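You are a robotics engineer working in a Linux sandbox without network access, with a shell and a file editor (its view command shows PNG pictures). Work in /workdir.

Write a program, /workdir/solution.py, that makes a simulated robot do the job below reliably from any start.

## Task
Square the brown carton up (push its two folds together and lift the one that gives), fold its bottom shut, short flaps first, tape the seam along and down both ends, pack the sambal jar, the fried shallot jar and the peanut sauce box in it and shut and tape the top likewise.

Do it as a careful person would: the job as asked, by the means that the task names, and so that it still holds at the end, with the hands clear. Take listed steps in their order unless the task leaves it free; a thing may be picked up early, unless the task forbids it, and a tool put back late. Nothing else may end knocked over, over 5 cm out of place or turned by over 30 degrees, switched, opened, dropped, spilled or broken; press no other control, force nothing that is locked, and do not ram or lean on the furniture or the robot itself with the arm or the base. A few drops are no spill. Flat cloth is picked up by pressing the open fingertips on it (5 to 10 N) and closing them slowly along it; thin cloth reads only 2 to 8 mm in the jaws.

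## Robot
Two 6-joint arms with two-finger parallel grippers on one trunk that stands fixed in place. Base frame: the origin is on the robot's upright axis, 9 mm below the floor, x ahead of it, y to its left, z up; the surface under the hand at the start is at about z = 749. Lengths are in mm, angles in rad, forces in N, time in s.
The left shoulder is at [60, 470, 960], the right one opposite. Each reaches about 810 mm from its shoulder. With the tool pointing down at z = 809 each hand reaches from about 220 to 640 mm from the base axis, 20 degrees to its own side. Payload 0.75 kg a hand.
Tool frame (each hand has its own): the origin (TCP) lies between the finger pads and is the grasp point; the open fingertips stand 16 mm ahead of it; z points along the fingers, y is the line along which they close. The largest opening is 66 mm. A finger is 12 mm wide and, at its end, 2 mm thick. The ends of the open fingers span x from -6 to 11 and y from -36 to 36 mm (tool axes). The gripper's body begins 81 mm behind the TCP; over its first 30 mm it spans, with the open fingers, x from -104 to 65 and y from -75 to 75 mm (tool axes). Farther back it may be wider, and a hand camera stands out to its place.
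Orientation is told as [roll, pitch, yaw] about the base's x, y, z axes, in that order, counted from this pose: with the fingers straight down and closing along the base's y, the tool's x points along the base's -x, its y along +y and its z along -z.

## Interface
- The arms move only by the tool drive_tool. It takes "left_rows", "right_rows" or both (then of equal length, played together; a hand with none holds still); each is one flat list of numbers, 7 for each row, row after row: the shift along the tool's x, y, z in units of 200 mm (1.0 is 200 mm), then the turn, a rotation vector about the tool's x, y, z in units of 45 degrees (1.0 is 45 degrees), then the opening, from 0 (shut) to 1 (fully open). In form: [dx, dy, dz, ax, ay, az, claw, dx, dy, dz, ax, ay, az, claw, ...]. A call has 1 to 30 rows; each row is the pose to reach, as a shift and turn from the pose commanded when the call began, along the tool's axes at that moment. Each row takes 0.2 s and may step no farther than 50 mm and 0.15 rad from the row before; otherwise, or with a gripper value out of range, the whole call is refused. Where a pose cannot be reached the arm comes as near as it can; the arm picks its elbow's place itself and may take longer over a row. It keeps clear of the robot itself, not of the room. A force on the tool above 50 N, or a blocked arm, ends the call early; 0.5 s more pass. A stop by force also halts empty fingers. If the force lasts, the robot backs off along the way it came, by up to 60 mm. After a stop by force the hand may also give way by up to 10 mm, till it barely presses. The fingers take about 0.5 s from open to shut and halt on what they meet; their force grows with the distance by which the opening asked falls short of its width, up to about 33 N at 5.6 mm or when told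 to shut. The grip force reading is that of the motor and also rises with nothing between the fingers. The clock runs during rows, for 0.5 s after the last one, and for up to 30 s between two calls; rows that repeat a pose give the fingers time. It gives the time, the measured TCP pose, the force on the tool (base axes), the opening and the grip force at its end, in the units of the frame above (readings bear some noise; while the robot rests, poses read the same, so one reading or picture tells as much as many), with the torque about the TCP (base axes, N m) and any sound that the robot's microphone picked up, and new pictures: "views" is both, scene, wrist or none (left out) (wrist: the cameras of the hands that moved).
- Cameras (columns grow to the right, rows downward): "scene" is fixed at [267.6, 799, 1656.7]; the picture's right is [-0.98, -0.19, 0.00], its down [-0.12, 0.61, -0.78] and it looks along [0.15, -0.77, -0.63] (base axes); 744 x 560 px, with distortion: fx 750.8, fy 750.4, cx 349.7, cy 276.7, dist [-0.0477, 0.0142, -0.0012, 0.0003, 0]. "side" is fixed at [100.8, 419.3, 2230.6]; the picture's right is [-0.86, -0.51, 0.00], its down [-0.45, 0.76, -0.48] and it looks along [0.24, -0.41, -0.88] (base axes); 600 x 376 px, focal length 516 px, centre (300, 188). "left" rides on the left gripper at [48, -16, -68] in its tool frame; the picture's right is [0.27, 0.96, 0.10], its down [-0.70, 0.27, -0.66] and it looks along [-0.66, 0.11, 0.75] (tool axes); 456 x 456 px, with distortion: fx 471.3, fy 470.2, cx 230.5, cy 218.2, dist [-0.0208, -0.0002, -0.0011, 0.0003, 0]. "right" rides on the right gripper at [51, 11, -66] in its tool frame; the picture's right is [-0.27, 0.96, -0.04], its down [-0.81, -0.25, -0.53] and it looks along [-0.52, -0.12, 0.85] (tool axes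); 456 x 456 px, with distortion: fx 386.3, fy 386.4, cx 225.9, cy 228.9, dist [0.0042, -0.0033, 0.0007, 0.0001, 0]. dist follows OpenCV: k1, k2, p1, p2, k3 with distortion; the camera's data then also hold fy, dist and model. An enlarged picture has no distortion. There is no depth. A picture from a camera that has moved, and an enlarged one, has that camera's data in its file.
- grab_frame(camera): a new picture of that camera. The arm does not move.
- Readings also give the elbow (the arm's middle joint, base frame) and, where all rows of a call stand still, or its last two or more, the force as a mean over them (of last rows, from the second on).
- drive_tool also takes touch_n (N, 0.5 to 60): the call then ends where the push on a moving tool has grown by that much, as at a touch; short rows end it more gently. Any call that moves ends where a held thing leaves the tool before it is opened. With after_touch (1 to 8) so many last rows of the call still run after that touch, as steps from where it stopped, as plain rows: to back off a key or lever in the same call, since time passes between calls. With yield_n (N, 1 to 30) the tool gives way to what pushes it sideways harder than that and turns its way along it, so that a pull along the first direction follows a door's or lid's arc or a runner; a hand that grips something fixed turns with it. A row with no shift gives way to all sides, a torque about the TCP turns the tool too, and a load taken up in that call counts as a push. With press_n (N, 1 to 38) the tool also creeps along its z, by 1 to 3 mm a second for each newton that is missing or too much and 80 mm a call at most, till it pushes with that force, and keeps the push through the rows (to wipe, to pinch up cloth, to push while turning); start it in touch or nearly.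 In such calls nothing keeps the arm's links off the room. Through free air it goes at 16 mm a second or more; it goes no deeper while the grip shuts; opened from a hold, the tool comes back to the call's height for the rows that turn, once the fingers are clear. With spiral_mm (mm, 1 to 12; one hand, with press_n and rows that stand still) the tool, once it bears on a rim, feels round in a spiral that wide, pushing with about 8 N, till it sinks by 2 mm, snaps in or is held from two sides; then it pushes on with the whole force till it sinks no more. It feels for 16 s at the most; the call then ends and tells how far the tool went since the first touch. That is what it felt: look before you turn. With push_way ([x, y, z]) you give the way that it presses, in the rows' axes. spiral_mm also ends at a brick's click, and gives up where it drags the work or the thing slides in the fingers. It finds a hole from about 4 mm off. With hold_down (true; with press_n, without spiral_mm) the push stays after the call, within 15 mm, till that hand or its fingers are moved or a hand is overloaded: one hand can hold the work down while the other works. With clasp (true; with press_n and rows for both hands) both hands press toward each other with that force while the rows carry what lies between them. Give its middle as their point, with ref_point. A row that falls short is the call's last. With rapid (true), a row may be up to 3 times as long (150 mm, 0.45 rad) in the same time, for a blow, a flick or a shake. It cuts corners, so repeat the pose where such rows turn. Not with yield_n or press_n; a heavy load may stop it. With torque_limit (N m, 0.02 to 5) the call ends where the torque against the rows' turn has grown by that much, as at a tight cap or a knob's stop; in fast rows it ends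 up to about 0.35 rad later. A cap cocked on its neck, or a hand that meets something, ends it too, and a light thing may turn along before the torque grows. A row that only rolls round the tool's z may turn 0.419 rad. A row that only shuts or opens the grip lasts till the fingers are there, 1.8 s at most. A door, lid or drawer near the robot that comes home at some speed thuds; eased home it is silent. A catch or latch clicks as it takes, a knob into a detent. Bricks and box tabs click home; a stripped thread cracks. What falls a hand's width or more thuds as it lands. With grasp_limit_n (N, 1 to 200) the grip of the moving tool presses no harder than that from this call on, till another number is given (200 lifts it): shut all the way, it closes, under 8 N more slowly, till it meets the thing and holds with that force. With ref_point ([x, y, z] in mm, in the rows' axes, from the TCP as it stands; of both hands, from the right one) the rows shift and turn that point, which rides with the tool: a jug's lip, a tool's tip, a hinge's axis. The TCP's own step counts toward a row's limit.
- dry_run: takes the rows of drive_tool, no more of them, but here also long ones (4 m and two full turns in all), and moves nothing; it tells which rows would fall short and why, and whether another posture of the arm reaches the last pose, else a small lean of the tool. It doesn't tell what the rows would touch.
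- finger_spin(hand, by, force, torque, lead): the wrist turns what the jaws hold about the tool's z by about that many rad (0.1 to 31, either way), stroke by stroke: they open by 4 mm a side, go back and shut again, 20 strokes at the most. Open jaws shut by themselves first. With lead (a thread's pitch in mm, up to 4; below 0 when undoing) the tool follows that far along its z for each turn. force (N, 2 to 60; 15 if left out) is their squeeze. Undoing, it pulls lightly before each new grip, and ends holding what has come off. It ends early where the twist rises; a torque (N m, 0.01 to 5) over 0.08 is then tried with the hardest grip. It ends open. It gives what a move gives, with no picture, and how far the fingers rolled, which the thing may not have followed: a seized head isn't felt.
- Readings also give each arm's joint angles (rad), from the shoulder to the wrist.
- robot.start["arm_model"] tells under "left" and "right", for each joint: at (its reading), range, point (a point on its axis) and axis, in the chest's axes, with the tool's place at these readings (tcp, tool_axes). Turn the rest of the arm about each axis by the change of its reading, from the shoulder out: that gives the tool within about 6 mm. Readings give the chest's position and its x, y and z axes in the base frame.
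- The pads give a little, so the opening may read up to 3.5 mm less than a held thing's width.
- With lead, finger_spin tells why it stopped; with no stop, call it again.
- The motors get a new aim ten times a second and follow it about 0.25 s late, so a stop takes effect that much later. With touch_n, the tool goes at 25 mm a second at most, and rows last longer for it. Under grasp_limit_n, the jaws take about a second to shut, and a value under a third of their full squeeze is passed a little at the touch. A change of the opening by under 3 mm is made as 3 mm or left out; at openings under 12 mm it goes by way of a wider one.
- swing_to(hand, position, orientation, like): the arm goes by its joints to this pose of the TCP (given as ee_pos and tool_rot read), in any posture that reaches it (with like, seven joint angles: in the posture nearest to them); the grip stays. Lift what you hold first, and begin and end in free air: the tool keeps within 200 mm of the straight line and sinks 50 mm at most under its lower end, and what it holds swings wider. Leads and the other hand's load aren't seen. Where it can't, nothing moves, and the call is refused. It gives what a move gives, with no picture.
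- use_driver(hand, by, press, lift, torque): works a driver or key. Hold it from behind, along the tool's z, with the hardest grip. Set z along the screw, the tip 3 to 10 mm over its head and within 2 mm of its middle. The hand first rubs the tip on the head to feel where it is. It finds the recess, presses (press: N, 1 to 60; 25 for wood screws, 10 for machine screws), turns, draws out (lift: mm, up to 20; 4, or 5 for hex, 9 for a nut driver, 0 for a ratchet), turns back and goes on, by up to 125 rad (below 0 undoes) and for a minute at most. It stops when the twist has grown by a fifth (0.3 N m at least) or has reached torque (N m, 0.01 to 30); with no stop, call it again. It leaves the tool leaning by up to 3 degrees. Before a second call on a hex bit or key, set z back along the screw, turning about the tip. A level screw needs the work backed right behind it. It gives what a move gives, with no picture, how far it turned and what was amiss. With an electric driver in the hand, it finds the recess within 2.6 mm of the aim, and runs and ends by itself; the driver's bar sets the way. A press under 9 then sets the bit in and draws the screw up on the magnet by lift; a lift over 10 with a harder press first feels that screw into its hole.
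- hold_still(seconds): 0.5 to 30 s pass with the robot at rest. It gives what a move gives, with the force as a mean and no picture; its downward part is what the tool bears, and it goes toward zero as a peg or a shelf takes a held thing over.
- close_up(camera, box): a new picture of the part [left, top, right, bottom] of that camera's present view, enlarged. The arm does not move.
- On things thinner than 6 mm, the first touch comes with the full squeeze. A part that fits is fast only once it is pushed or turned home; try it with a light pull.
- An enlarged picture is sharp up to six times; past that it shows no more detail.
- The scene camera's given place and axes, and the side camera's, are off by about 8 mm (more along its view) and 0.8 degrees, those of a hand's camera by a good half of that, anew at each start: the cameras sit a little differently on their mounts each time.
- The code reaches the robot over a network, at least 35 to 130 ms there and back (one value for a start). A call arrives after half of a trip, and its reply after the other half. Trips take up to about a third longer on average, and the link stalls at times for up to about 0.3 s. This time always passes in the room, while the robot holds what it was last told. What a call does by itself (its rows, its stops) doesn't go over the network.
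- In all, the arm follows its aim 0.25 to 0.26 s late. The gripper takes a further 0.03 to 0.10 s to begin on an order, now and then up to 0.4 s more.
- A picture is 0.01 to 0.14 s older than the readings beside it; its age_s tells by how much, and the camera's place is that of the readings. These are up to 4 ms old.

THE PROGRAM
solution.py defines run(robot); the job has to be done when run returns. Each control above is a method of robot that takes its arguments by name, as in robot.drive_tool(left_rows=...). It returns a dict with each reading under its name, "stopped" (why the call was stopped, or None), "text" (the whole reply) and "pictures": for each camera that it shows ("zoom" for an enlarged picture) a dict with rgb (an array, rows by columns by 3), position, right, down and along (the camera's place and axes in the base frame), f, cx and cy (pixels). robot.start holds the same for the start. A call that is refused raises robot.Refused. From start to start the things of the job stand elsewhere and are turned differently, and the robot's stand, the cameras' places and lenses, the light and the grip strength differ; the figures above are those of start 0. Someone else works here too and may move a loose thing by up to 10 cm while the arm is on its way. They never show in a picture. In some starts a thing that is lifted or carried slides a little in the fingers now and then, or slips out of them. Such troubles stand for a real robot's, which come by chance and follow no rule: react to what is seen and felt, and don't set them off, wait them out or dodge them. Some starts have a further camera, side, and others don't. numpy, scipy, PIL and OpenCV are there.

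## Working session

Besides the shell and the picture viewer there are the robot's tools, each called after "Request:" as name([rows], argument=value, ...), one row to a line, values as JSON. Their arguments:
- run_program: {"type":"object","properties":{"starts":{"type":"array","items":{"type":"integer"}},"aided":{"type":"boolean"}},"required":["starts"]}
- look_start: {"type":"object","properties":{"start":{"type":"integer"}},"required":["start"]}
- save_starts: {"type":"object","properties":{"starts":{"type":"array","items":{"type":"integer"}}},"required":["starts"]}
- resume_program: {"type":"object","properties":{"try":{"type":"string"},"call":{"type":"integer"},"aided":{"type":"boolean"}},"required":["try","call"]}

Start 0 reads:
time: 0.0
left_ee_pos: [376.2, 647.8, 1027.0]
left_tool_rot: [-0.012, 0.023, 0.002]
left_wrist_force: [1.0, -0.3, 0.0]
left_moment: [-0.01, 0.0, -0.01]
left_opening: 65.9
left_finger_force: 0.0
left_joint angles: [-0.513, 0.033, 0.0, 1.641, 0.0, 1.494, -0.511]
left_elbow: [121.1, 504.0, 1258.1]
right_ee_pos: [301.9, -184.2, 1093.2]
right_tool_rot: [-0.017, 0.014, 0.003]
right_wrist_force: [0.0, 0.4, 0.2]
right_moment: [-0.02, 0.0, 0.02]
right_opening: 65.9
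right_finger_force: 0.0
right_joint angles: [0.867, 0.073, 0.0, 1.37, 0.0, 1.721, 0.864]
right_elbow: [112.9, -407.9, 1255.1]
chest position: [0.1, 0.0, 960.0]
chest axes: [[1.0, -0.0002, 0.0], [0.0002, 1.0, 0.0], [0.0, 0.0, 1.0]]
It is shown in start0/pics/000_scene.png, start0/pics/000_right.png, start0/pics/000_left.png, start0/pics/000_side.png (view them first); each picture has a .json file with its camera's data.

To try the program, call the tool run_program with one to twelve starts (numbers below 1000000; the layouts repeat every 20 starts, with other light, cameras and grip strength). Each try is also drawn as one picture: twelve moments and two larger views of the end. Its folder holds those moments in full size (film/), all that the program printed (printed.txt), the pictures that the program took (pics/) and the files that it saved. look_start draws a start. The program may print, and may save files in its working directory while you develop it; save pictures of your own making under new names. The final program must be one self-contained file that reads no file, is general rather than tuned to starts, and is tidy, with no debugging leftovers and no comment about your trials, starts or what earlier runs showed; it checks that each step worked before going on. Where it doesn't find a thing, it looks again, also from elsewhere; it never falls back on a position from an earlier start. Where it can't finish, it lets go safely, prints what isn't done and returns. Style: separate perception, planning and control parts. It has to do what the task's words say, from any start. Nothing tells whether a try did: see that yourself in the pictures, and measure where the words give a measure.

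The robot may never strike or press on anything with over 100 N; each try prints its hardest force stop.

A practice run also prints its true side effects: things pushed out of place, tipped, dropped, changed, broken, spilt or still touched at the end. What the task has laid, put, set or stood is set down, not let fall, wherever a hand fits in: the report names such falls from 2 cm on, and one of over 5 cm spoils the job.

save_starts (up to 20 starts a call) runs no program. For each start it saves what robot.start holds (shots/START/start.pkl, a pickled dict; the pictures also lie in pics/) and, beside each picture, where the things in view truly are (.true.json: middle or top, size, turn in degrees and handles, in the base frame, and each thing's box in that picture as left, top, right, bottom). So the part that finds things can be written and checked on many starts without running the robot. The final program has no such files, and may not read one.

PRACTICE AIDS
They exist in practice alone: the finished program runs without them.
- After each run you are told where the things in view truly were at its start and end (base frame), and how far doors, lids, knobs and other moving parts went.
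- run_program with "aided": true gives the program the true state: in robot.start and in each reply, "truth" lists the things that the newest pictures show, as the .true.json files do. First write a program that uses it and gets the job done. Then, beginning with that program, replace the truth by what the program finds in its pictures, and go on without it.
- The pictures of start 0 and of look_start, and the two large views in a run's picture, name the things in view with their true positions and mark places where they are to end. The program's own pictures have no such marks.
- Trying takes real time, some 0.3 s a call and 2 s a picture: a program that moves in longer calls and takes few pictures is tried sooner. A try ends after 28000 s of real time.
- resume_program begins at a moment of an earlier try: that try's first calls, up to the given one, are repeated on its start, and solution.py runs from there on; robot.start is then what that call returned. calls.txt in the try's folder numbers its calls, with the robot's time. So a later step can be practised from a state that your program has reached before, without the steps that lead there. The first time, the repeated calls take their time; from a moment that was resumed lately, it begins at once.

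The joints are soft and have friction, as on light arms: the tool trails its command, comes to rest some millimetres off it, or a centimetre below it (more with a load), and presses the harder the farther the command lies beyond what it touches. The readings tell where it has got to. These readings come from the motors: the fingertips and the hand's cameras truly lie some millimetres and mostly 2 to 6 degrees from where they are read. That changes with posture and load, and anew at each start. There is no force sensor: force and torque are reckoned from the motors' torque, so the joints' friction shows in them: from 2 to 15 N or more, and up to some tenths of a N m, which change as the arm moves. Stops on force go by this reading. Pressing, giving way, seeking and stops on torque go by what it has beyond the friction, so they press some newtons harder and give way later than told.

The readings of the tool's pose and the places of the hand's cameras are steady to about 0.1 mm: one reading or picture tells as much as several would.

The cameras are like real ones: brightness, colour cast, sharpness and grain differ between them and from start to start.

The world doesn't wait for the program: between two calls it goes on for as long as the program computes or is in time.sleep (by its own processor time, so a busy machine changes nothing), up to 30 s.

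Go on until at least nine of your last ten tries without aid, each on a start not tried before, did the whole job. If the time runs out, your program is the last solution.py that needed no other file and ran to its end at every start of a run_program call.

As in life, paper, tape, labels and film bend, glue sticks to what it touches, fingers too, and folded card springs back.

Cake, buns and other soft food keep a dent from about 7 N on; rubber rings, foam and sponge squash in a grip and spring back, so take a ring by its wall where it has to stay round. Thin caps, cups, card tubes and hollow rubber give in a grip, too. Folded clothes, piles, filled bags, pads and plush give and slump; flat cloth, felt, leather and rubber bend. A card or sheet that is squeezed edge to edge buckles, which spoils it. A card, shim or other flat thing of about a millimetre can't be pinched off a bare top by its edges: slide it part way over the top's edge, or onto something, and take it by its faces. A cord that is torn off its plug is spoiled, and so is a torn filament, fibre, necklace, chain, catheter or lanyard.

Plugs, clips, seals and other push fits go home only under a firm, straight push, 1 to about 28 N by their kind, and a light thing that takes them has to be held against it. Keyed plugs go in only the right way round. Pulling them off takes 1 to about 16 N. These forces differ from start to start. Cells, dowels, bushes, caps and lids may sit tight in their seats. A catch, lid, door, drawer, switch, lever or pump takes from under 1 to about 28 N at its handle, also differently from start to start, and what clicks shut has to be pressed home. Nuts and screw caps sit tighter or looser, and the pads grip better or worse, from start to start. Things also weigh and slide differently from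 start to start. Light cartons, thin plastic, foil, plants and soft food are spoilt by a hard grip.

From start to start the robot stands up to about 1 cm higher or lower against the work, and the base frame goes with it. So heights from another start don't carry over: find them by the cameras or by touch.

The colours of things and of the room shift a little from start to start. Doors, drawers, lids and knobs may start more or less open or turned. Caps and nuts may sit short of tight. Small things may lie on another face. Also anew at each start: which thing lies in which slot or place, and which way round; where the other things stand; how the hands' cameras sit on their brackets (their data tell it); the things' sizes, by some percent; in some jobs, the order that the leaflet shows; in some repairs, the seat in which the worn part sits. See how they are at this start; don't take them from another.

```bash
cd /workdir; ls -laR . | head -50; nproc; free -g; cat start0/pics/*.json
```

```text
.:
total 16
drwxr-xr-x  4 agent agent 4096 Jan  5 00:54 .
drwxr-xr-x 22 root  root  4096 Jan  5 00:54 ..
drwxr-xr-x  2 agent agent 4096 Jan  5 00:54 pics
drwxr-xr-x  3 agent agent 4096 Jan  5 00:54 start0

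./pics:
total 8
drwxr-xr-x 2 agent agent 4096 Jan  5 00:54 .
drwxr-xr-x 4 agent agent 4096 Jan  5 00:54 ..

./start0:
total 12
drwxr-xr-x 3 agent agent 4096 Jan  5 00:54 .
drwxr-xr-x 4 agent agent 4096 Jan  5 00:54 ..
drwxr-xr-x 2 agent agent 4096 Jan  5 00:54 pics

./start0/pics:
total 1560
drwxr-xr-x 2 agent agent   4096 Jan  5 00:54 .
drwxr-xr-x 3 agent agent   4096 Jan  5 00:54 ..
-rw-r--r-- 1 agent agent    277 Jan  1  1970 000_left.json
-rw-r--r-- 1 agent agent 210580 Jan  1  1970 000_left.png
-rw-r--r-- 1 agent agent    275 Jan  1  1970 000_right.json
-rw-r--r-- 1 agent agent 311976 Jan  1  1970 000_right.png
-rw-r--r-- 1 agent agent    272 Jan  1  1970 000_scene.json
-rw-r--r-- 1 agent agent 659945 Jan  1  1970 000_scene.png
-rw-r--r-- 1 agent agent    196 Jan  1  1970 000_side.json
-rw-r--r-- 1 agent agent 377070 Jan  1  1970 000_side.png
2
               total        used        free      shared  buff/cache   available
Mem:               3           0           3           0           0           3
Swap:              0           0           0
{"position": [329.4, 632.3, 1096.8], "right": [-0.2757, 0.9556, -0.1039], "down": [0.7172, 0.2765, 0.6396], "along": [0.6399, 0.1019, -0.7616], "f": 471.3, "cx": 230.5, "cy": 218.2, "fy": 470.2, "dist": [-0.0208, -0.0002, -0.0011, 0.0003, 0], "model": "radial", "age_s": 0.032}{"position": [253.0, -173.1, 1160.5], "right": [0.2708, 0.9625, 0.0165], "down": [0.8172, -0.239, 0.5243], "along": [0.5086, -0.1286, -0.8514], "f": 386.3, "cx": 225.9, "cy": 228.9, "fy": 386.4, "dist": [0.0042, -0.0033, 0.0007, 0.0001, 0], "model": "radial", "age_s": 0.018}{"position": [267.6, 799.0, 1656.7], "right": [-0.9813, -0.1924, 0.0], "down": [-0.1204, 0.6143, -0.7799], "along": [0.15, -0.7653, -0.626], "f": 750.8, "cx": 349.7, "cy": 276.7, "fy":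 750.4, "dist": [-0.0477, 0.0142, -0.0012, 0.0003, 0], "model": "radial", "age_s": 0.07}{"position": [100.8, 419.3, 2230.6], "right": [-0.861, -0.5087, 0.0], "down": [-0.4463, 0.7553, -0.4799], "along": [0.2441, -0.4132, -0.8773], "f": 516.5, "cx": 300.0, "cy": 188.0, "age_s": 0.047}
```

View /workdir/start0/pics/000_scene.png

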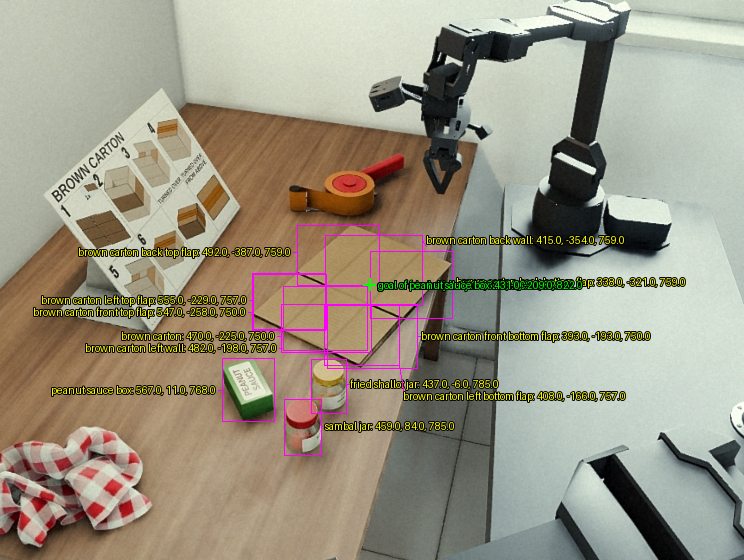

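View /workdir/start0/pics/000_right.png

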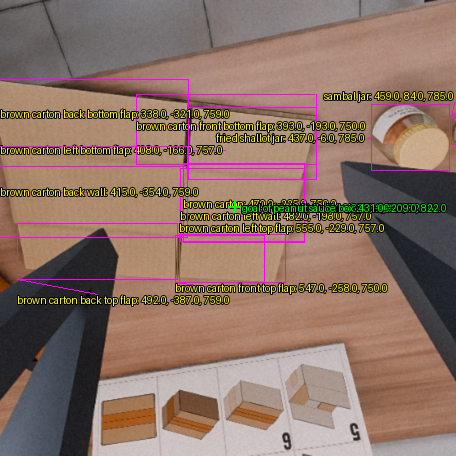

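View /workdir/start0/pics/000_left.png

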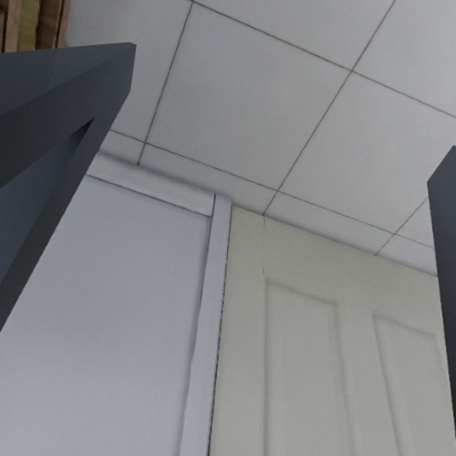

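View /workdir/start0/pics/000_side.png

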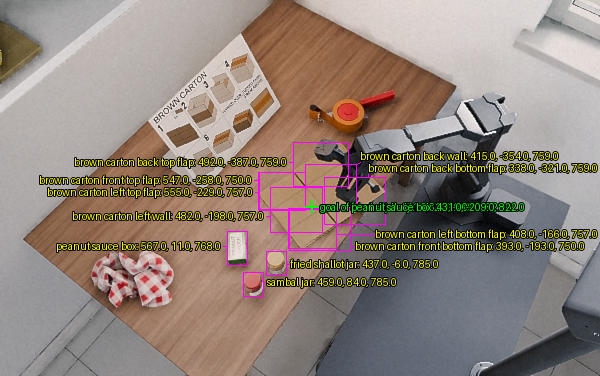

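Request:
save_starts(starts=[0,1,2,3,4,5,6,7,8,9,10,11,12,13,14,15,16,17,18,19])

```text
shots/0: start.pkl, pics/000_scene.true.json, pics/000_right.true.json, pics/000_left.true.json, pics/000_side.true.json
shots/1: start.pkl, pics/000_scene.true.json, pics/000_right.true.json, pics/000_left.true.json, pics/000_side.true.json
shots/2: start.pkl, pics/000_scene.true.json, pics/000_right.true.json, pics/000_left.true.json, pics/000_side.true.json
shots/3: start.pkl, pics/000_scene.true.json, pics/000_right.true.json, pics/000_left.true.json, pics/000_side.true.json
shots/4: start.pkl, pics/000_scene.true.json, pics/000_right.true.json, pics/000_left.true.json, pics/000_side.true.json
shots/5: start.pkl, pics/000_scene.true.json, pics/000_right.true.json, pics/000_left.true.json, pics/000_side.true.json
shots/6: start.pkl, pics/000_scene.true.json, pics/000_right.true.json, pics/000_left.true.json, pics/000_side.true.json
shots/7: start.pkl, pics/000_scene.true.json, pics/000_right.true.json, pics/000_left.true.json, pics/000_side.true.json
shots/8: start.pkl, pics/000_scene.true.json, pics/000_right.true.json, pics/000_left.true.json, pics/000_side.true.json
shots/9: start.pkl, pics/000_scene.true.json, pics/000_right.true.json, pics/000_left.true.json, pics/000_side.true.json
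shots/10: start.pkl, pics/000_scene.true.json, pics/000_right.true.json, pics/000_left.true.json, pics/000_side.true.json
shots/11: start.pkl, pics/000_scene.true.json, pics/000_right.true.json, pics/000_left.true.json, pics/000_side.true.json
shots/12: start.pkl, pics/000_scene.true.json, pics/000_right.true.json, pics/000_left.true.json, pics/000_side.true.json
shots/13: start.pkl, pics/000_scene.true.json, pics/000_right.true.json, pics/000_left.true.json, pics/000_side.true.json
shots/14: start.pkl, pics/000_scene.true.json, pics/000_right.true.json, pics/000_left.true.json, pics/000_side.true.json
shots/15: start.pkl, pics/000_scene.true.json, pics/000_right.true.json, pics/000_left.true.json, pics/000_side.true.json
shots/16: start.pkl, pics/000_scene.true.json, pics/000_right.true.json, pics/000_left.true.json, pics/000_side.true.json
shots/17: start.pkl, pics/000_scene.true.json, pics/000_right.true.json, pics/000_left.true.json, pics/000_side.true.json
shots/18: start.pkl, pics/000_scene.true.json, pics/000_right.true.json, pics/000_left.true.json, pics/000_side.true.json
shots/19: start.pkl, pics/000_scene.true.json, pics/000_right.true.json, pics/000_left.true.json, pics/000_side.true.json
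```

```bash
cd /workdir; ls -la shots/0 shots/0/pics; python3 -c "
import json
d=json.load(open('shots/0/pics/000_scene.true.json'))
for t in (d if isinstance(d,list) else d.items()): print(t)
"; python3 -c "
import pickle
d=pickle.load(open('shots/0/start.pkl','rb'))
for k,v in d.items():
    if k=='pictures':
        for c,p in v.items(): print(c,{a:(b if a!='rgb' else b.shape) for a,b in p.items()})
    else: print(k,repr(v))
"; python3 -V; pip list 2>/dev/null
```

```text
shots/0:
total 3120
drwxr-xr-x  3 agent agent    4096 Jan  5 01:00 .
drwxr-xr-x 22 agent agent    4096 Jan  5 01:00 ..
drwxr-xr-x  2 agent agent    4096 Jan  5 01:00 pics
-rw-r--r--  1 agent agent 3179672 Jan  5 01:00 start.pkl

shots/0/pics:
total 1584
drwxr-xr-x 2 agent agent   4096 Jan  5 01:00 .
drwxr-xr-x 3 agent agent   4096 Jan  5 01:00 ..
-rw-r--r-- 1 agent agent    277 Jan  1  1970 000_left.json
-rw-r--r-- 1 agent agent 224164 Jan  1  1970 000_left.png
-rw-r--r-- 1 agent agent   2462 Jan  1  1970 000_left.true.json
-rw-r--r-- 1 agent agent    275 Jan  1  1970 000_right.json
-rw-r--r-- 1 agent agent 309835 Jan  1  1970 000_right.png
-rw-r--r-- 1 agent agent   2776 Jan  1  1970 000_right.true.json
-rw-r--r-- 1 agent agent    272 Jan  1  1970 000_scene.json
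-rw-r--r-- 1 agent agent 669281 Jan  1  1970 000_scene.png
-rw-r--r-- 1 agent agent   2810 Jan  1  1970 000_scene.true.json
-rw-r--r-- 1 agent agent    196 Jan  1  1970 000_side.json
-rw-r--r-- 1 agent agent 372305 Jan  1  1970 000_side.png
-rw-r--r-- 1 agent agent   2781 Jan  1  1970 000_side.true.json
('time_s', 0.0)
('things', [{'name': 'brown carton', 'centre': [470.0, -225.0, 750.0], 'size': [200.0, 96.0, 4.0], 'yaw': -113.0, 'tilt': 0, 'foot_top_z': [749.0, 752.0], 'box': [281, 304, 371, 352]}, {'name': 'sambal jar', 'centre': [459.0, 84.0, 785.0], 'size': [56.0, 56.0, 72.0], 'yaw': -77.0, 'tilt': 0, 'foot_top_z': [749.0, 821.0], 'box': [284, 399, 321, 455]}, {'name': 'brown carton inside', 'top': [431.0, -209.0, 822.0], 'size': [188.0, 128.0], 'yaw': -113.0}, {'name': 'fried shallot jar', 'centre': [437.0, -6.0, 785.0], 'size': [56.0, 56.0, 72.0], 'yaw': -99.0, 'tilt': 0, 'foot_top_z': [749.0, 821.0], 'box': [311, 359, 346, 413]}, {'name': 'peanut sauce box', 'centre': [567.0, 11.0, 768.0], 'size': [91.0, 53.0, 38.0], 'yaw': -53.0, 'tilt': 0, 'foot_top_z': [749.0, 787.0], 'box': [222, 358, 274, 421]}, {'name': 'brown carton left bottom flap', 'centre': [408.0, -166.0, 757.0], 'handles': [[374.0, -176.0, 757.0]], 'moves': 'turns', 'axis': [-0.39, -0.92, 0.03], 'pivot': [441.0, -180.0, 757.0], 'now': 0.0, 'shut_open': [90.0, 0.0], 'box': [324, 304, 399, 365]}, {'name': 'brown carton front bottom flap', 'centre': [393.0, -193.0, 750.0], 'handles': [[380.0, -152.0, 750.0]], 'moves': 'turns', 'axis': [0.39, 0.92, 0.0], 'pivot': [425.0, -207.0, 750.0], 'now': 0.0, 'shut_open': [90.0, 0.0], 'box': [327, 304, 417, 368]}, {'name': 'brown carton back bottom flap', 'centre': [338.0, -321.0, 759.0], 'handles': [[300.0, -341.0, 759.0]], 'moves': 'turns', 'axis': [-0.39, -0.92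, 0.0], 'pivot': [371.0, -335.0, 759.0], 'now': 0.0, 'shut_open': [90.0, 0.0], 'box': [370, 251, 452, 318]}, {'name': 'brown carton left wall', 'centre': [482.0, -198.0, 757.0], 'moves': 'turns', 'axis': [-0.92, 0.39, 0.0], 'pivot': [454.0, -262.0, 757.0], 'now': 2.0, 'shut_open': [90.0, 0.0], 'box': [283, 286, 367, 350]}, {'name': 'brown carton back wall', 'centre': [415.0, -354.0, 759.0], 'moves': 'turns', 'axis': [-0.92, 0.39, 0.0], 'pivot': [376.0, -446.0, 757.0], 'now': 178.0, 'shut_open': [90.0, 0.0], 'box': [325, 235, 422, 305]}, {'name': 'brown carton left top flap', 'centre': [555.0, -229.0, 757.0], 'handles': [[580.0, -240.0, 757.0]], 'moves': 'turns', 'axis': [0.39, 0.92, -0.03], 'pivot': [522.0, -215.0, 757.0], 'now': 0.0, 'shut_open': [90.0, 0.0], 'box': [253, 274, 326, 329]}, {'name': 'brown carton front top flap', 'centre': [547.0, -258.0, 750.0], 'handles': [[572.0, -269.0, 750.0]], 'moves': 'turns', 'axis': [-0.39, -0.92, 0.0], 'pivot': [514.0, -244.0, 750.0], 'now': 0.0, 'shut_open': [90.0, 0.0], 'box': [252, 273, 325, 330]}, {'name': 'brown carton back top flap', 'centre': [492.0, -387.0, 759.0], 'handles': [[517.0, -398.0, 759.0]], 'moves': 'turns', 'axis': [0.39, 0.92, 0.0], 'pivot': [459.0, -373.0, 759.0], 'now': 0.0, 'shut_open': [90.0, 0.0], 'box': [297, 225, 379, 285]}])
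stopped None
text 'time: 0.0\nleft_ee_pos: [376.2, 647.8, 1027.0]\nleft_tool_rot: [-0.012, 0.023, 0.002]\nleft_wrist_force: [1.0, -0.3, 0.0]\nleft_moment: [-0.01, 0.0, -0.01]\nleft_opening: 65.9\nleft_finger_force: 0.0\nleft_joint angles: [-0.513, 0.033, 0.0, 1.641, 0.0, 1.494, -0.511]\nleft_elbow: [121.1, 504.0, 1258.1]\nright_ee_pos: [301.9, -184.2, 1093.2]\nright_tool_rot: [-0.017, 0.014, 0.003]\nright_wrist_force: [0.0, 0.4, 0.2]\nright_moment: [-0.02, 0.0, 0.02]\nright_opening: 65.9\nright_finger_force: 0.0\nright_joint angles: [0.867, 0.073, 0.0, 1.37, 0.0, 1.721, 0.864]\nright_elbow: [112.9, -407.9, 1255.1]\nchest position: [0.1, 0.0, 960.0]\nchest axes: [[1.0, -0.0002, 0.0], [0.0002, 1.0, 0.0], [0.0, 0.0, 1.0]]'
time 0.0
left_ee_pos [376.2, 647.8, 1027.0]
left_tool_rot [-0.012, 0.023, 0.002]
left_wrist_force [1.0, -0.3, 0.0]
left_moment [-0.01, 0.0, -0.01]
left_opening 65.9
left_finger_force 0.0
left_joint angles [-0.513, 0.033, 0.0, 1.641, 0.0, 1.494, -0.511]
left_elbow [121.1, 504.0, 1258.1]
right_ee_pos [301.9, -184.2, 1093.2]
right_tool_rot [-0.017, 0.014, 0.003]
right_wrist_force [0.0, 0.4, 0.2]
right_moment [-0.02, 0.0, 0.02]
right_opening 65.9
right_finger_force 0.0
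right_joint angles [0.867, 0.073, 0.0, 1.37, 0.0, 1.721, 0.864]
right_elbow [112.9, -407.9, 1255.1]
chest position [0.1, 0.0, 960.0]
chest axes [[1.0, -0.0002, 0.0], [0.0002, 1.0, 0.0], [0.0, 0.0, 1.0]]
scene {'position': array([ 267.6,  799. , 1656.7]), 'right': array([-0.9813, -0.1924,  0.    ]), 'down': array([-0.1204,  0.6143, -0.7799]), 'along': array([ 0.15  , -0.7653, -0.626 ]), 'f': 750.8, 'cx': 349.7, 'cy': 276.7, 'fy': 750.4, 'dist': array([-0.0477,  0.0142, -0.0012,  0.0003,  0.    ]), 'model': 'radial', 'age_s': 0.07, 'rgb': (560, 744, 3)}
right {'position': array([ 253. , -173.1, 1160.5]), 'right': array([0.2708, 0.9625, 0.0165]), 'down': array([ 0.8172, -0.239 ,  0.5243]), 'along': array([ 0.5086, -0.1286, -0.8514]), 'f': 386.3, 'cx': 225.9, 'cy': 228.9, 'fy': 386.4, 'dist': array([ 0.0042, -0.0033,  0.0007,  0.0001,  0.    ]), 'model': 'radial', 'age_s': 0.018, 'rgb': (456, 456, 3)}
left {'position': array([ 329.4,  632.3, 1096.8]), 'right': array([-0.2757,  0.9556, -0.1039]), 'down': array([0.7172, 0.2765, 0.6396]), 'along': array([ 0.6399,  0.1019, -0.7616]), 'f': 471.3, 'cx': 230.5, 'cy': 218.2, 'fy': 470.2, 'dist': array([-0.0208, -0.0002, -0.0011,  0.0003,  0.    ]), 'model': 'radial', 'age_s': 0.032, 'rgb': (456, 456, 3)}
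side {'position': array([ 100.8,  419.3, 2230.6]), 'right': array([-0.861 , -0.5087,  0.    ]), 'down': array([-0.4463,  0.7553, -0.4799]), 'along': array([ 0.2441, -0.4132, -0.8773]), 'f': 516.5, 'cx': 300.0, 'cy': 188.0, 'age_s': 0.047, 'rgb': (376, 600, 3)}
arm_model {'left': {'at': [-0.51225, 0.03403, 0.0, 1.64096, -0.00087, 1.49383, -0.51086], 'range': [[-3.05433, 3.05433], [-1.81514, 1.22173], [0.0, 0.0], [0.03491, 3.10669], [-3.05433, 3.05433], [-1.8326, 2.19911], [-3.05433, 3.05433]], 'point': [[60.0, 470.0, -48.0], [60.0, 470.0, 0.0], [60.0, 470.0, 0.0], [120.8, 504.2, 297.8], [294.1, 601.7, 277.0], [380.8, 650.4, 266.6], [378.3, 649.1, 161.9]], 'axis': [[0.0, 0.0, -1.0], [-0.4902, 0.8716, 0.0], [0.0, 0.0, 0.0], [-0.4902, 0.8716, 0.0], [-0.8669, -0.4875, 0.1039], [-0.4901, 0.8717, 0.0008], [0.0241, 0.0126, 0.9996]], 'slides': [False, False, False, False, False, False, False], 'tcp': [376.1, 647.9, 67.0], 'tool_axes': [[-0.9997, -0.0021, 0.0233], [-0.0024, 0.9999, -0.0126], [-0.0233, -0.0126, -0.9996]]}, 'right': {'at': [0.86813, 0.0733, 0.0, 1.36991, 0.00035, 1.72107, 0.86341], 'range': [[-3.05433, 3.05433], [-1.81514, 1.22173], [0.0, 0.0], [0.03491, 3.10669], [-3.05433, 3.05433], [-1.8326, 2.19911], [-3.05433, 3.05433]], 'point': [[60.0, -470.0, -48.1], [60.0, -470.0, 0.0], [60.0, -470.0, 0.0], [112.6, -407.9, 294.8], [240.8, -256.6, 320.3], [304.9, -180.9, 333.0], [303.3, -182.6, 228.3]], 'axis': [[0.0, 0.0, 1.0], [-0.7631, 0.6463, 0.0], [0.0, 0.0, 0.0], [-0.7631, 0.6463, 0.0], [0.641, 0.7569, 0.1272], [-0.7631, 0.6463, 0.0003], [-0.0149, -0.0171, -0.9997]], 'slides': [False, False, False, False, False, False, False], 'tcp': [302.0, -184.3, 133.3], 'tool_axes': [[-0.9999, -0.0037, 0.0141], [-0.004, 0.9998, -0.017], [-0.0141, -0.0171, -0.9998]]}}
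Python 3.13.15
```

```bash
cd /workdir; python3 -c "
import json,pickle
for s in range(20):
    d=json.load(open(f'shots/{s}/pics/000_scene.true.json'))
    st=pickle.load(open(f'shots/{s}/start.pkl','rb'))
    print('START',s, 'cams',list(st['pictures']), 'L',st['left_ee_pos'],'R',st['right_ee_pos'], st['chest position'], st['pictures']['scene']['position'],st['pictures']['scene']['rgb'].shape, st['pictures']['scene']['f'])
    for t in d['things']:
        if 'flap' in t['name'] or 'wall' in t['name']: continue
        print('   ',t['name'],t.get('centre',t.get('top')),t['size'],t['yaw'],t.get('foot_top_z'))
"; python3 -c "
import numpy,scipy,cv2,PIL;print(numpy.__version__,scipy.__version__,cv2.__version__,PIL.__version__)
import pkgutil;print([m.name for m in pkgutil.iter_modules() if 'site-packages' in str(m.module_finder)])"; which gcc g++ cc
```

```text
START 0 cams ['scene', 'right', 'left', 'side'] L [376.2, 647.8, 1027.0] R [301.9, -184.2, 1093.2] [0.1, 0.0, 960.0] [ 267.6  799.  1656.7] (560, 744, 3) 750.8
    brown carton [470.0, -225.0, 750.0] [200.0, 96.0, 4.0] -113.0 [749.0, 752.0]
    sambal jar [459.0, 84.0, 785.0] [56.0, 56.0, 72.0] -77.0 [749.0, 821.0]
    brown carton inside [431.0, -209.0, 822.0] [188.0, 128.0] -113.0 None
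    fried shallot jar [437.0, -6.0, 785.0] [56.0, 56.0, 72.0] -99.0 [749.0, 821.0]
    peanut sauce box [567.0, 11.0, 768.0] [91.0, 53.0, 38.0] -53.0 [749.0, 787.0]
START 1 cams ['scene', 'right', 'left', 'side'] L [389.8, 146.8, 954.2] R [328.9, -128.3, 1019.6] [-0.2, 0.1, 959.9] [ 186.1 -790.2 1333.7] (560, 744, 3) 614.8
    brown carton [431.0, -157.0, 732.0] [200.0, 96.0, 4.0] -104.0 [730.0, 734.0]
    sambal jar [399.0, 157.0, 767.0] [50.0, 50.0, 72.0] -88.0 [730.0, 803.0]
    brown carton inside [390.0, -147.0, 804.0] [188.0, 128.0] -104.0 None
    fried shallot jar [419.0, 230.0, 767.0] [50.0, 50.0, 72.0] -68.0 [730.0, 803.0]
    peanut sauce box [544.0, 101.0, 750.0] [80.0, 47.0, 40.0] 100.0 [730.0, 770.0]
START 2 cams ['scene', 'right', 'left', 'side'] L [344.1, 79.6, 1026.8] R [432.7, -286.5, 982.1] [-0.0, 0.1, 959.9] [ 103.7 -183.5 1731. ] (560, 744, 3) 641.2
    brown carton [350.0, -175.0, 737.0] [200.0, 96.0, 4.0] -85.0 [736.0, 739.0]
    sambal jar [372.0, 133.0, 772.0] [52.0, 52.0, 74.0] -78.0 [736.0, 809.0]
    brown carton inside [308.0, -178.0, 809.0] [188.0, 128.0] -85.0 None
    fried shallot jar [344.0, 40.0, 772.0] [52.0, 52.0, 74.0] -111.0 [736.0, 809.0]
    peanut sauce box [462.0, 79.0, 755.0] [86.0, 51.0, 38.0] 114.0 [736.0, 774.0]
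    carton leaflet [727.0, -277.0, 868.0] [420.0, 193.0, 265.0] -97.0 [736.0, 1001.0]
    red tape gun [331.0, -580.0, 765.0] [307.0, 125.0, 58.0] 25.0 [736.0, 794.0]
START 3 cams ['scene', 'right', 'left', 'side'] L [327.9, 322.4, 1047.0] R [346.2, -60.0, 1015.8] [0.2, 0.0, 960.0] [ -42.6  437.4 1570.2] (560, 744, 3) 658.7
    brown carton [388.0, 18.0, 748.0] [200.0, 96.0, 4.0] -61.0 [746.0, 749.0]
    sambal jar [327.0, 201.0, 783.0] [54.0, 54.0, 74.0] -98.0 [746.0, 820.0]
    brown carton inside [351.0, -2.0, 819.0] [188.0, 128.0] -61.0 None
    fried shallot jar [276.0, 249.0, 783.0] [54.0, 54.0, 74.0] -99.0 [746.0, 820.0]
    peanut sauce box [472.0, 241.0, 766.0] [79.0, 46.0, 40.0] 111.0 [746.0, 786.0]
    red tape gun [492.0, -331.0, 775.0] [307.0, 125.0, 58.0] 65.0 [746.0, 804.0]
2.3.5 1.16.1 4.12.0 12.3.0
['OpenGL', 'PIL', 'absl', 'etils', 'fsspec', 'glfw', 'importlib_resources', 'mujoco', 'numpy', 'scipy', 'typing_extensions', 'zipp']Traceback (most recent call last):
  File "<string>", line 9, in <module>
    print('   ',t['name'],t.get('centre',t.get('top')),t['size'],t['yaw'],t.get('foot_top_z'))
                                                       ~^^^^^^^^
KeyError: 'size'
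which: no gcc in (/usr/local/sbin:/usr/local/bin:/usr/sbin:/usr/bin:/sbin:/bin)
which: no g++ in (/usr/local/sbin:/usr/local/bin:/usr/sbin:/usr/bin:/sbin:/bin)
which: no cc in (/usr/local/sbin:/usr/local/bin:/usr/sbin:/usr/bin:/sbin:/bin)
```

```bash
cd /workdir; mkdir -p tmp; python3 -c "
from PIL import Image
for k in range(2):
  im=Image.new('RGB',(4*496,3*373))
  for i in range(12):
    s=k*12+i
    if s>=20: break
    im.paste(Image.open(f'shots/{s}/pics/000_scene.png').resize((496,373)),((i%4)*496,(i//4)*373))
  im.save(f'tmp/m{k}.png')
"
```

```text
(no output)
```

```bash
cd /workdir; python3 -c "
import json,pickle,glob
for s in range(20):
    st=pickle.load(open(f'shots/{s}/start.pkl','rb'))
    print('START',s, 'cams',list(st['pictures']), 'L',st['left_ee_pos'],'R',st['right_ee_pos'], st['pictures']['scene']['position'], st['pictures']['scene']['f'])
    seen={}
    for f in sorted(glob.glob(f'shots/{s}/pics/*.true.json')):
      for t in json.load(open(f))['things']:
        seen[t['name']]=t
    for n,t in sorted(seen.items()):
        if 'flap' in t['name'] or 'wall' in t['name'] or 'inside' in n: continue
        if 'size' not in t: print('   ',{k:v for k,v in t.items() if k!='box'}); continue
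        print('   ',t['name'],t.get('centre',t.get('top')),t['size'],t['yaw'],t.get('foot_top_z'), t.get('handles',''))
"
```

```text
START 0 cams ['scene', 'right', 'left', 'side'] L [376.2, 647.8, 1027.0] R [301.9, -184.2, 1093.2] [ 267.6  799.  1656.7] 750.8
    brown carton [470.0, -225.0, 750.0] [200.0, 96.0, 4.0] -113.0 [749.0, 752.0] 
    fried shallot jar [437.0, -6.0, 785.0] [56.0, 56.0, 72.0] -99.0 [749.0, 821.0] 
    peanut sauce box [567.0, 11.0, 768.0] [91.0, 53.0, 38.0] -53.0 [749.0, 787.0] 
    sambal jar [459.0, 84.0, 785.0] [56.0, 56.0, 72.0] -77.0 [749.0, 821.0] 
START 1 cams ['scene', 'right', 'left', 'side'] L [389.8, 146.8, 954.2] R [328.9, -128.3, 1019.6] [ 186.1 -790.2 1333.7] 614.8
    brown carton [431.0, -157.0, 732.0] [200.0, 96.0, 4.0] -104.0 [730.0, 734.0] 
    fried shallot jar [419.0, 230.0, 767.0] [50.0, 50.0, 72.0] -68.0 [730.0, 803.0] 
    peanut sauce box [544.0, 101.0, 750.0] [80.0, 47.0, 40.0] 100.0 [730.0, 770.0] 
    sambal jar [399.0, 157.0, 767.0] [50.0, 50.0, 72.0] -88.0 [730.0, 803.0] 
START 2 cams ['scene', 'right', 'left', 'side'] L [344.1, 79.6, 1026.8] R [432.7, -286.5, 982.1] [ 103.7 -183.5 1731. ] 641.2
    brown carton [350.0, -175.0, 737.0] [200.0, 96.0, 4.0] -85.0 [736.0, 739.0] 
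    carton leaflet [727.0, -277.0, 868.0] [420.0, 193.0, 265.0] -97.0 [736.0, 1001.0] 
    fried shallot jar [344.0, 40.0, 772.0] [52.0, 52.0, 74.0] -111.0 [736.0, 809.0] 
    peanut sauce box [462.0, 79.0, 755.0] [86.0, 51.0, 38.0] 114.0 [736.0, 774.0] 
    red tape gun [331.0, -580.0, 765.0] [307.0, 125.0, 58.0] 25.0 [736.0, 794.0] [[253.0, -635.0, 765.0]]
    sambal jar [372.0, 133.0, 772.0] [52.0, 52.0, 74.0] -78.0 [736.0, 809.0] 
START 3 cams ['scene', 'right', 'left', 'side'] L [327.9, 322.4, 1047.0] R [346.2, -60.0, 1015.8] [ -42.6  437.4 1570.2] 658.7
    brown carton [388.0, 18.0, 748.0] [200.0, 96.0, 4.0] -61.0 [746.0, 749.0] 
    carton leaflet [752.0, -10.0, 879.0] [420.0, 193.0, 265.0] -82.0 [746.0, 1011.0] 
    {'name': 'checked tea towel', 'centre': [552.0, 524.0, 769.0], 'corners': [[419.0, 485.0, 747.0], [500.0, 422.0, 749.0], [661.0, 569.0, 768.0], [614.0, 621.0, 747.0]], 'top_z': 821.0, 'own_corners': [[517.0, 593.0, 747.0], [633.0, 598.0, 747.0], [559.0, 464.0, 747.0], [419.0, 485.0, 747.0]], 'lies_open': 0.21}
    fried shallot jar [276.0, 249.0, 783.0] [54.0, 54.0, 74.0] -99.0 [746.0, 820.0] 
    peanut sauce box [472.0, 241.0, 766.0] [79.0, 46.0, 40.0] 111.0 [746.0, 786.0] 
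    red tape gun [492.0, -331.0, 775.0] [307.0, 125.0, 58.0] 65.0 [746.0, 804.0] [[468.0, -423.0, 775.0]]
    sambal jar [327.0, 201.0, 783.0] [54.0, 54.0, 74.0] -98.0 [746.0, 820.0] 
START 4 cams ['scene', 'right', 'left', 'side'] L [371.0, 657.5, 1055.4] R [412.4, -351.4, 1010.7] [ 268.1  711.4 1737.9] 736.0
    brown carton [438.0, -217.0, 751.0] [200.0, 96.0, 4.0] -86.0 [749.0, 753.0] 
    carton leaflet [786.0, -236.0, 882.0] [420.0, 193.0, 265.0] -117.0 [749.0, 1014.0] 
    fried shallot jar [457.0, 158.0, 786.0] [53.0, 53.0, 74.0] -119.0 [749.0, 823.0] 
    peanut sauce box [579.0, 29.0, 769.0] [87.0, 51.0, 39.0] 149.0 [749.0, 788.0] 
    red tape gun [456.0, -635.0, 778.0] [307.0, 125.0, 58.0] -25.0 [749.0, 807.0] [[364.0, -611.0, 778.0]]
    sambal jar [454.0, 25.0, 786.0] [53.0, 53.0, 74.0] -90.0 [749.0, 823.0] 
START 5 cams ['scene', 'right', 'left', 'side'] L [286.4, 41.1, 1079.2] R [306.9, -175.5, 1062.4] [ 258.   578.7 1503.2] 689.9
    brown carton [361.0, -191.0, 734.0] [200.0, 96.0, 4.0] -95.0 [732.0, 736.0] 
    fried shallot jar [327.0, 185.0, 767.0] [57.0, 57.0, 70.0] -88.0 [732.0, 802.0] 
    peanut sauce box [487.0, 70.0, 753.0] [79.0, 46.0, 42.0] 48.0 [732.0, 775.0] 
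    sambal jar [304.0, 53.0, 767.0] [57.0, 57.0, 70.0] -99.0 [732.0, 802.0] 
START 6 cams ['scene', 'right', 'left', 'side'] L [286.7, -20.4, 954.7] R [380.3, -394.2, 992.0] [ 498.4  781.2 1512.9] 728.7
    brown carton [421.0, -303.0, 733.0] [200.0, 96.0, 4.0] -120.0 [731.0, 735.0] 
    carton leaflet [737.0, -420.0, 864.0] [420.0, 193.0, 265.0] -116.0 [731.0, 996.0] 
    fried shallot jar [373.0, -49.0, 768.0] [51.0, 51.0, 74.0] -75.0 [731.0, 805.0] 
    peanut sauce box [512.0, -50.0, 751.0] [92.0, 54.0, 39.0] 99.0 [731.0, 770.0] 
    red tape gun [345.0, -708.0, 760.0] [307.0, 125.0, 58.0] -47.0 [731.0, 789.0] [[269.0, -651.0, 760.0]]
    sambal jar [389.0, 61.0, 768.0] [51.0, 51.0, 74.0] -95.0 [731.0, 805.0] 
START 7 cams ['scene', 'right', 'left', 'side'] L [286.4, 39.5, 1038.4] R [397.7, -257.2, 1021.9] [ 224.4  519.1 1407.1] 635.2
    brown carton [512.0, -233.0, 744.0] [200.0, 96.0, 4.0] -97.0 [742.0, 746.0] 
    fried shallot jar [423.0, 6.0, 777.0] [55.0, 55.0, 70.0] -118.0 [742.0, 812.0] 
    peanut sauce box [560.0, 37.0, 762.0] [82.0, 48.0, 38.0] 111.0 [742.0, 781.0] 
    red tape gun [500.0, -546.0, 771.0] [307.0, 125.0, 58.0] -10.0 [742.0, 800.0] [[405.0, -548.0, 771.0]]
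    sambal jar [480.0, 160.0, 777.0] [55.0, 55.0, 70.0] -151.0 [742.0, 812.0] 
START 8 cams ['scene', 'right', 'left', 'side'] L [351.4, 18.9, 969.5] R [347.2, -373.7, 1013.0] [ -38.3  496.4 1720.6] 728.7
    brown carton [393.0, -310.0, 750.0] [200.0, 96.0, 4.0] -87.0 [748.0, 751.0] 
    fried shallot jar [473.0, 34.0, 784.0] [54.0, 54.0, 73.0] -104.0 [748.0, 821.0] 
    peanut sauce box [548.0, -51.0, 768.0] [87.0, 51.0, 39.0] -120.0 [748.0, 787.0] 
    red tape gun [438.0, -643.0, 777.0] [307.0, 125.0, 58.0] 12.0 [748.0, 806.0] [[351.0, -679.0, 777.0]]
    sambal jar [392.0, -70.0, 784.0] [54.0, 54.0, 73.0] -83.0 [748.0, 821.0] 
START 9 cams ['scene', 'right', 'left', 'side'] L [352.2, 16.6, 995.5] R [314.4, -332.7, 1081.5] [-116.3 -720.8 1351.9] 743.4
    fried shallot jar [497.0, 16.0, 779.0] [51.0, 51.0, 77.0] -116.0 [740.0, 817.0] 
    peanut sauce box [620.0, -63.0, 759.0] [90.0, 53.0, 37.0] -11.0 [740.0, 777.0] 
    sambal jar [460.0, -77.0, 779.0] [51.0, 51.0, 77.0] -101.0 [740.0, 817.0] 
START 10 cams ['scene', 'right', 'left', 'side'] L [345.5, 70.8, 986.1] R [297.2, -192.1, 1094.5] [ 548.1  684.1 1433.2] 608.4
    brown carton [448.0, -195.0, 740.0] [200.0, 96.0, 4.0] -82.0 [738.0, 742.0] 
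    fried shallot jar [386.0, 179.0, 775.0] [55.0, 55.0, 74.0] -113.0 [738.0, 813.0] 
    peanut sauce box [515.0, 17.0, 757.0] [84.0, 49.0, 37.0] 171.0 [738.0, 775.0] 
    sambal jar [406.0, -7.0, 775.0] [55.0, 55.0, 74.0] -87.0 [738.0, 813.0] 
START 11 cams ['scene', 'right', 'left', 'side'] L [374.3, 186.0, 1012.6] R [265.6, -113.0, 1082.3] [ 266.5 1299.9 1780. ] 721.5
    brown carton [401.0, -71.0, 749.0] [200.0, 96.0, 4.0] -68.0 [748.0, 751.0] 
    fried shallot jar [372.0, 146.0, 785.0] [53.0, 53.0, 74.0] -81.0 [748.0, 821.0] 
    peanut sauce box [507.0, 186.0, 768.0] [84.0, 50.0, 41.0] 49.0 [748.0, 789.0] 
    sambal jar [391.0, 219.0, 785.0] [53.0, 53.0, 74.0] -80.0 [748.0, 821.0] 
START 12 cams ['scene', 'right', 'left', 'side'] L [352.1, -7.8, 960.5] R [335.4, -374.6, 1063.5] [ -95.  -821.2 1427. ] 679.2
    {'name': 'checked tea towel', 'centre': [641.0, 174.0, 761.0], 'corners': [[502.0, 176.0, 739.0], [561.0, 92.0, 742.0], [758.0, 185.0, 761.0], [729.0, 248.0, 739.0]], 'top_z': 813.0, 'own_corners': [[628.0, 250.0, 739.0], [740.0, 221.0, 739.0], [630.0, 114.0, 739.0], [502.0, 176.0, 739.0]], 'lies_open': 0.21}
    fried shallot jar [337.0, 57.0, 774.0] [53.0, 53.0, 73.0] -127.0 [738.0, 811.0] 
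    peanut sauce box [454.0, -33.0, 759.0] [87.0, 51.0, 41.0] -122.0 [738.0, 779.0] 
    sambal jar [313.0, -93.0, 774.0] [53.0, 53.0, 73.0] -83.0 [738.0, 811.0] 
START 13 cams ['scene', 'right', 'left', 'side'] L [334.0, 116.0, 1037.1] R [386.0, -156.4, 973.8] [ 589.   433.7 1592.6] 651.5
    brown carton [448.0, -126.0, 748.0] [200.0, 96.0, 4.0] -114.0 [746.0, 749.0] 
    fried shallot jar [443.0, 150.0, 784.0] [58.0, 58.0, 77.0] -112.0 [746.0, 822.0] 
    peanut sauce box [613.0, 175.0, 767.0] [86.0, 50.0, 43.0] -124.0 [746.0, 789.0] 
    red tape gun [440.0, -474.0, 775.0] [307.0, 125.0, 58.0] 24.0 [746.0, 804.0] [[361.0, -528.0, 775.0]]
    sambal jar [492.0, 226.0, 784.0] [58.0, 58.0, 77.0] -111.0 [746.0, 822.0] 
START 14 cams ['scene', 'right', 'left', 'side'] L [346.3, 67.7, 1027.4] R [368.4, -256.8, 1079.6] [ -96.4 -339.  1546.4] 679.5
    brown carton [390.0, -155.0, 745.0] [200.0, 96.0, 4.0] 3.0 [743.0, 746.0] 
    fried shallot jar [335.0, 94.0, 779.0] [52.0, 52.0, 73.0] -96.0 [743.0, 816.0] 
    peanut sauce box [435.0, 120.0, 764.0] [89.0, 52.0, 42.0] -151.0 [743.0, 785.0] 
    red tape gun [365.0, -541.0, 772.0] [307.0, 125.0, 58.0] 52.0 [743.0, 801.0] [[321.0, -625.0, 772.0]]
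    sambal jar [391.0, 184.0, 779.0] [52.0, 52.0, 73.0] -125.0 [743.0, 816.0] 
START 15 cams ['scene', 'right', 'left', 'side'] L [333.2, 116.4, 989.0] R [419.2, -274.3, 1038.2] [  67.8 -750.3 1404.1] 636.6
    fried shallot jar [355.0, 146.0, 779.0] [50.0, 50.0, 74.0] -79.0 [742.0, 816.0] 
    peanut sauce box [479.0, 29.0, 761.0] [92.0, 54.0, 38.0] -70.0 [742.0, 780.0] 
    red tape gun [407.0, -567.0, 771.0] [307.0, 125.0, 58.0] 2.0 [742.0, 800.0] [[314.0, -587.0, 771.0]]
    sambal jar [359.0, 69.0, 779.0] [50.0, 50.0, 74.0] -94.0 [742.0, 816.0] 
START 16 cams ['scene', 'right', 'left', 'side'] L [342.5, 240.6, 1077.8] R [271.2, -98.6, 1059.0] [ 195.1 -543.1 1572.3] 643.1
    fried shallot jar [309.0, 214.0, 771.0] [54.0, 54.0, 77.0] -96.0 [733.0, 810.0] 
    peanut sauce box [433.0, 152.0, 754.0] [84.0, 49.0, 42.0] 26.0 [733.0, 775.0] 
    sambal jar [294.0, 131.0, 771.0] [54.0, 54.0, 77.0] -112.0 [733.0, 810.0] 
START 17 cams ['scene', 'right', 'left', 'side'] L [284.9, 53.4, 1059.1] R [344.9, -307.1, 1092.3] [ 569.5  565.6 1894.1] 721.5
    brown carton [378.0, -187.0, 740.0] [200.0, 96.0, 4.0] -95.0 [738.0, 741.0] 
    fried shallot jar [319.0, -8.0, 775.0] [56.0, 56.0, 75.0] -98.0 [738.0, 812.0] 
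    peanut sauce box [469.0, 96.0, 759.0] [84.0, 50.0, 42.0] -124.0 [738.0, 780.0] 
    red tape gun [386.0, -606.0, 767.0] [307.0, 125.0, 58.0] 5.0 [738.0, 796.0] [[295.0, -632.0, 767.0]]
    sambal jar [343.0, 73.0, 775.0] [56.0, 56.0, 75.0] -76.0 [738.0, 812.0] 
START 18 cams ['scene', 'right', 'left', 'side'] L [337.3, 103.9, 1034.6] R [308.8, -173.1, 1098.4] [ 364.6  688.8 1365.2] 715.1
    brown carton [474.0, -151.0, 741.0] [200.0, 96.0, 4.0] -123.0 [740.0, 743.0] 
    fried shallot jar [420.0, 194.0, 779.0] [53.0, 53.0, 78.0] -123.0 [740.0, 818.0] 
    peanut sauce box [507.0, 73.0, 761.0] [85.0, 50.0, 43.0] -176.0 [740.0, 782.0] 
    sambal jar [422.0, 71.0, 779.0] [53.0, 53.0, 78.0] -94.0 [740.0, 818.0] 
START 19 cams ['scene', 'right', 'left', 'side'] L [337.3, 103.5, 979.7] R [269.5, -105.9, 1089.0] [ 203.5 -611.3 1651.5] 696.0
    fried shallot jar [451.0, 157.0, 788.0] [50.0, 50.0, 80.0] -108.0 [748.0, 828.0] 
    peanut sauce box [528.0, 61.0, 768.0] [91.0, 53.0, 39.0] 139.0 [748.0, 787.0] 
    sambal jar [417.0, 41.0, 788.0] [50.0, 50.0, 80.0] -106.0 [748.0, 828.0] 
```

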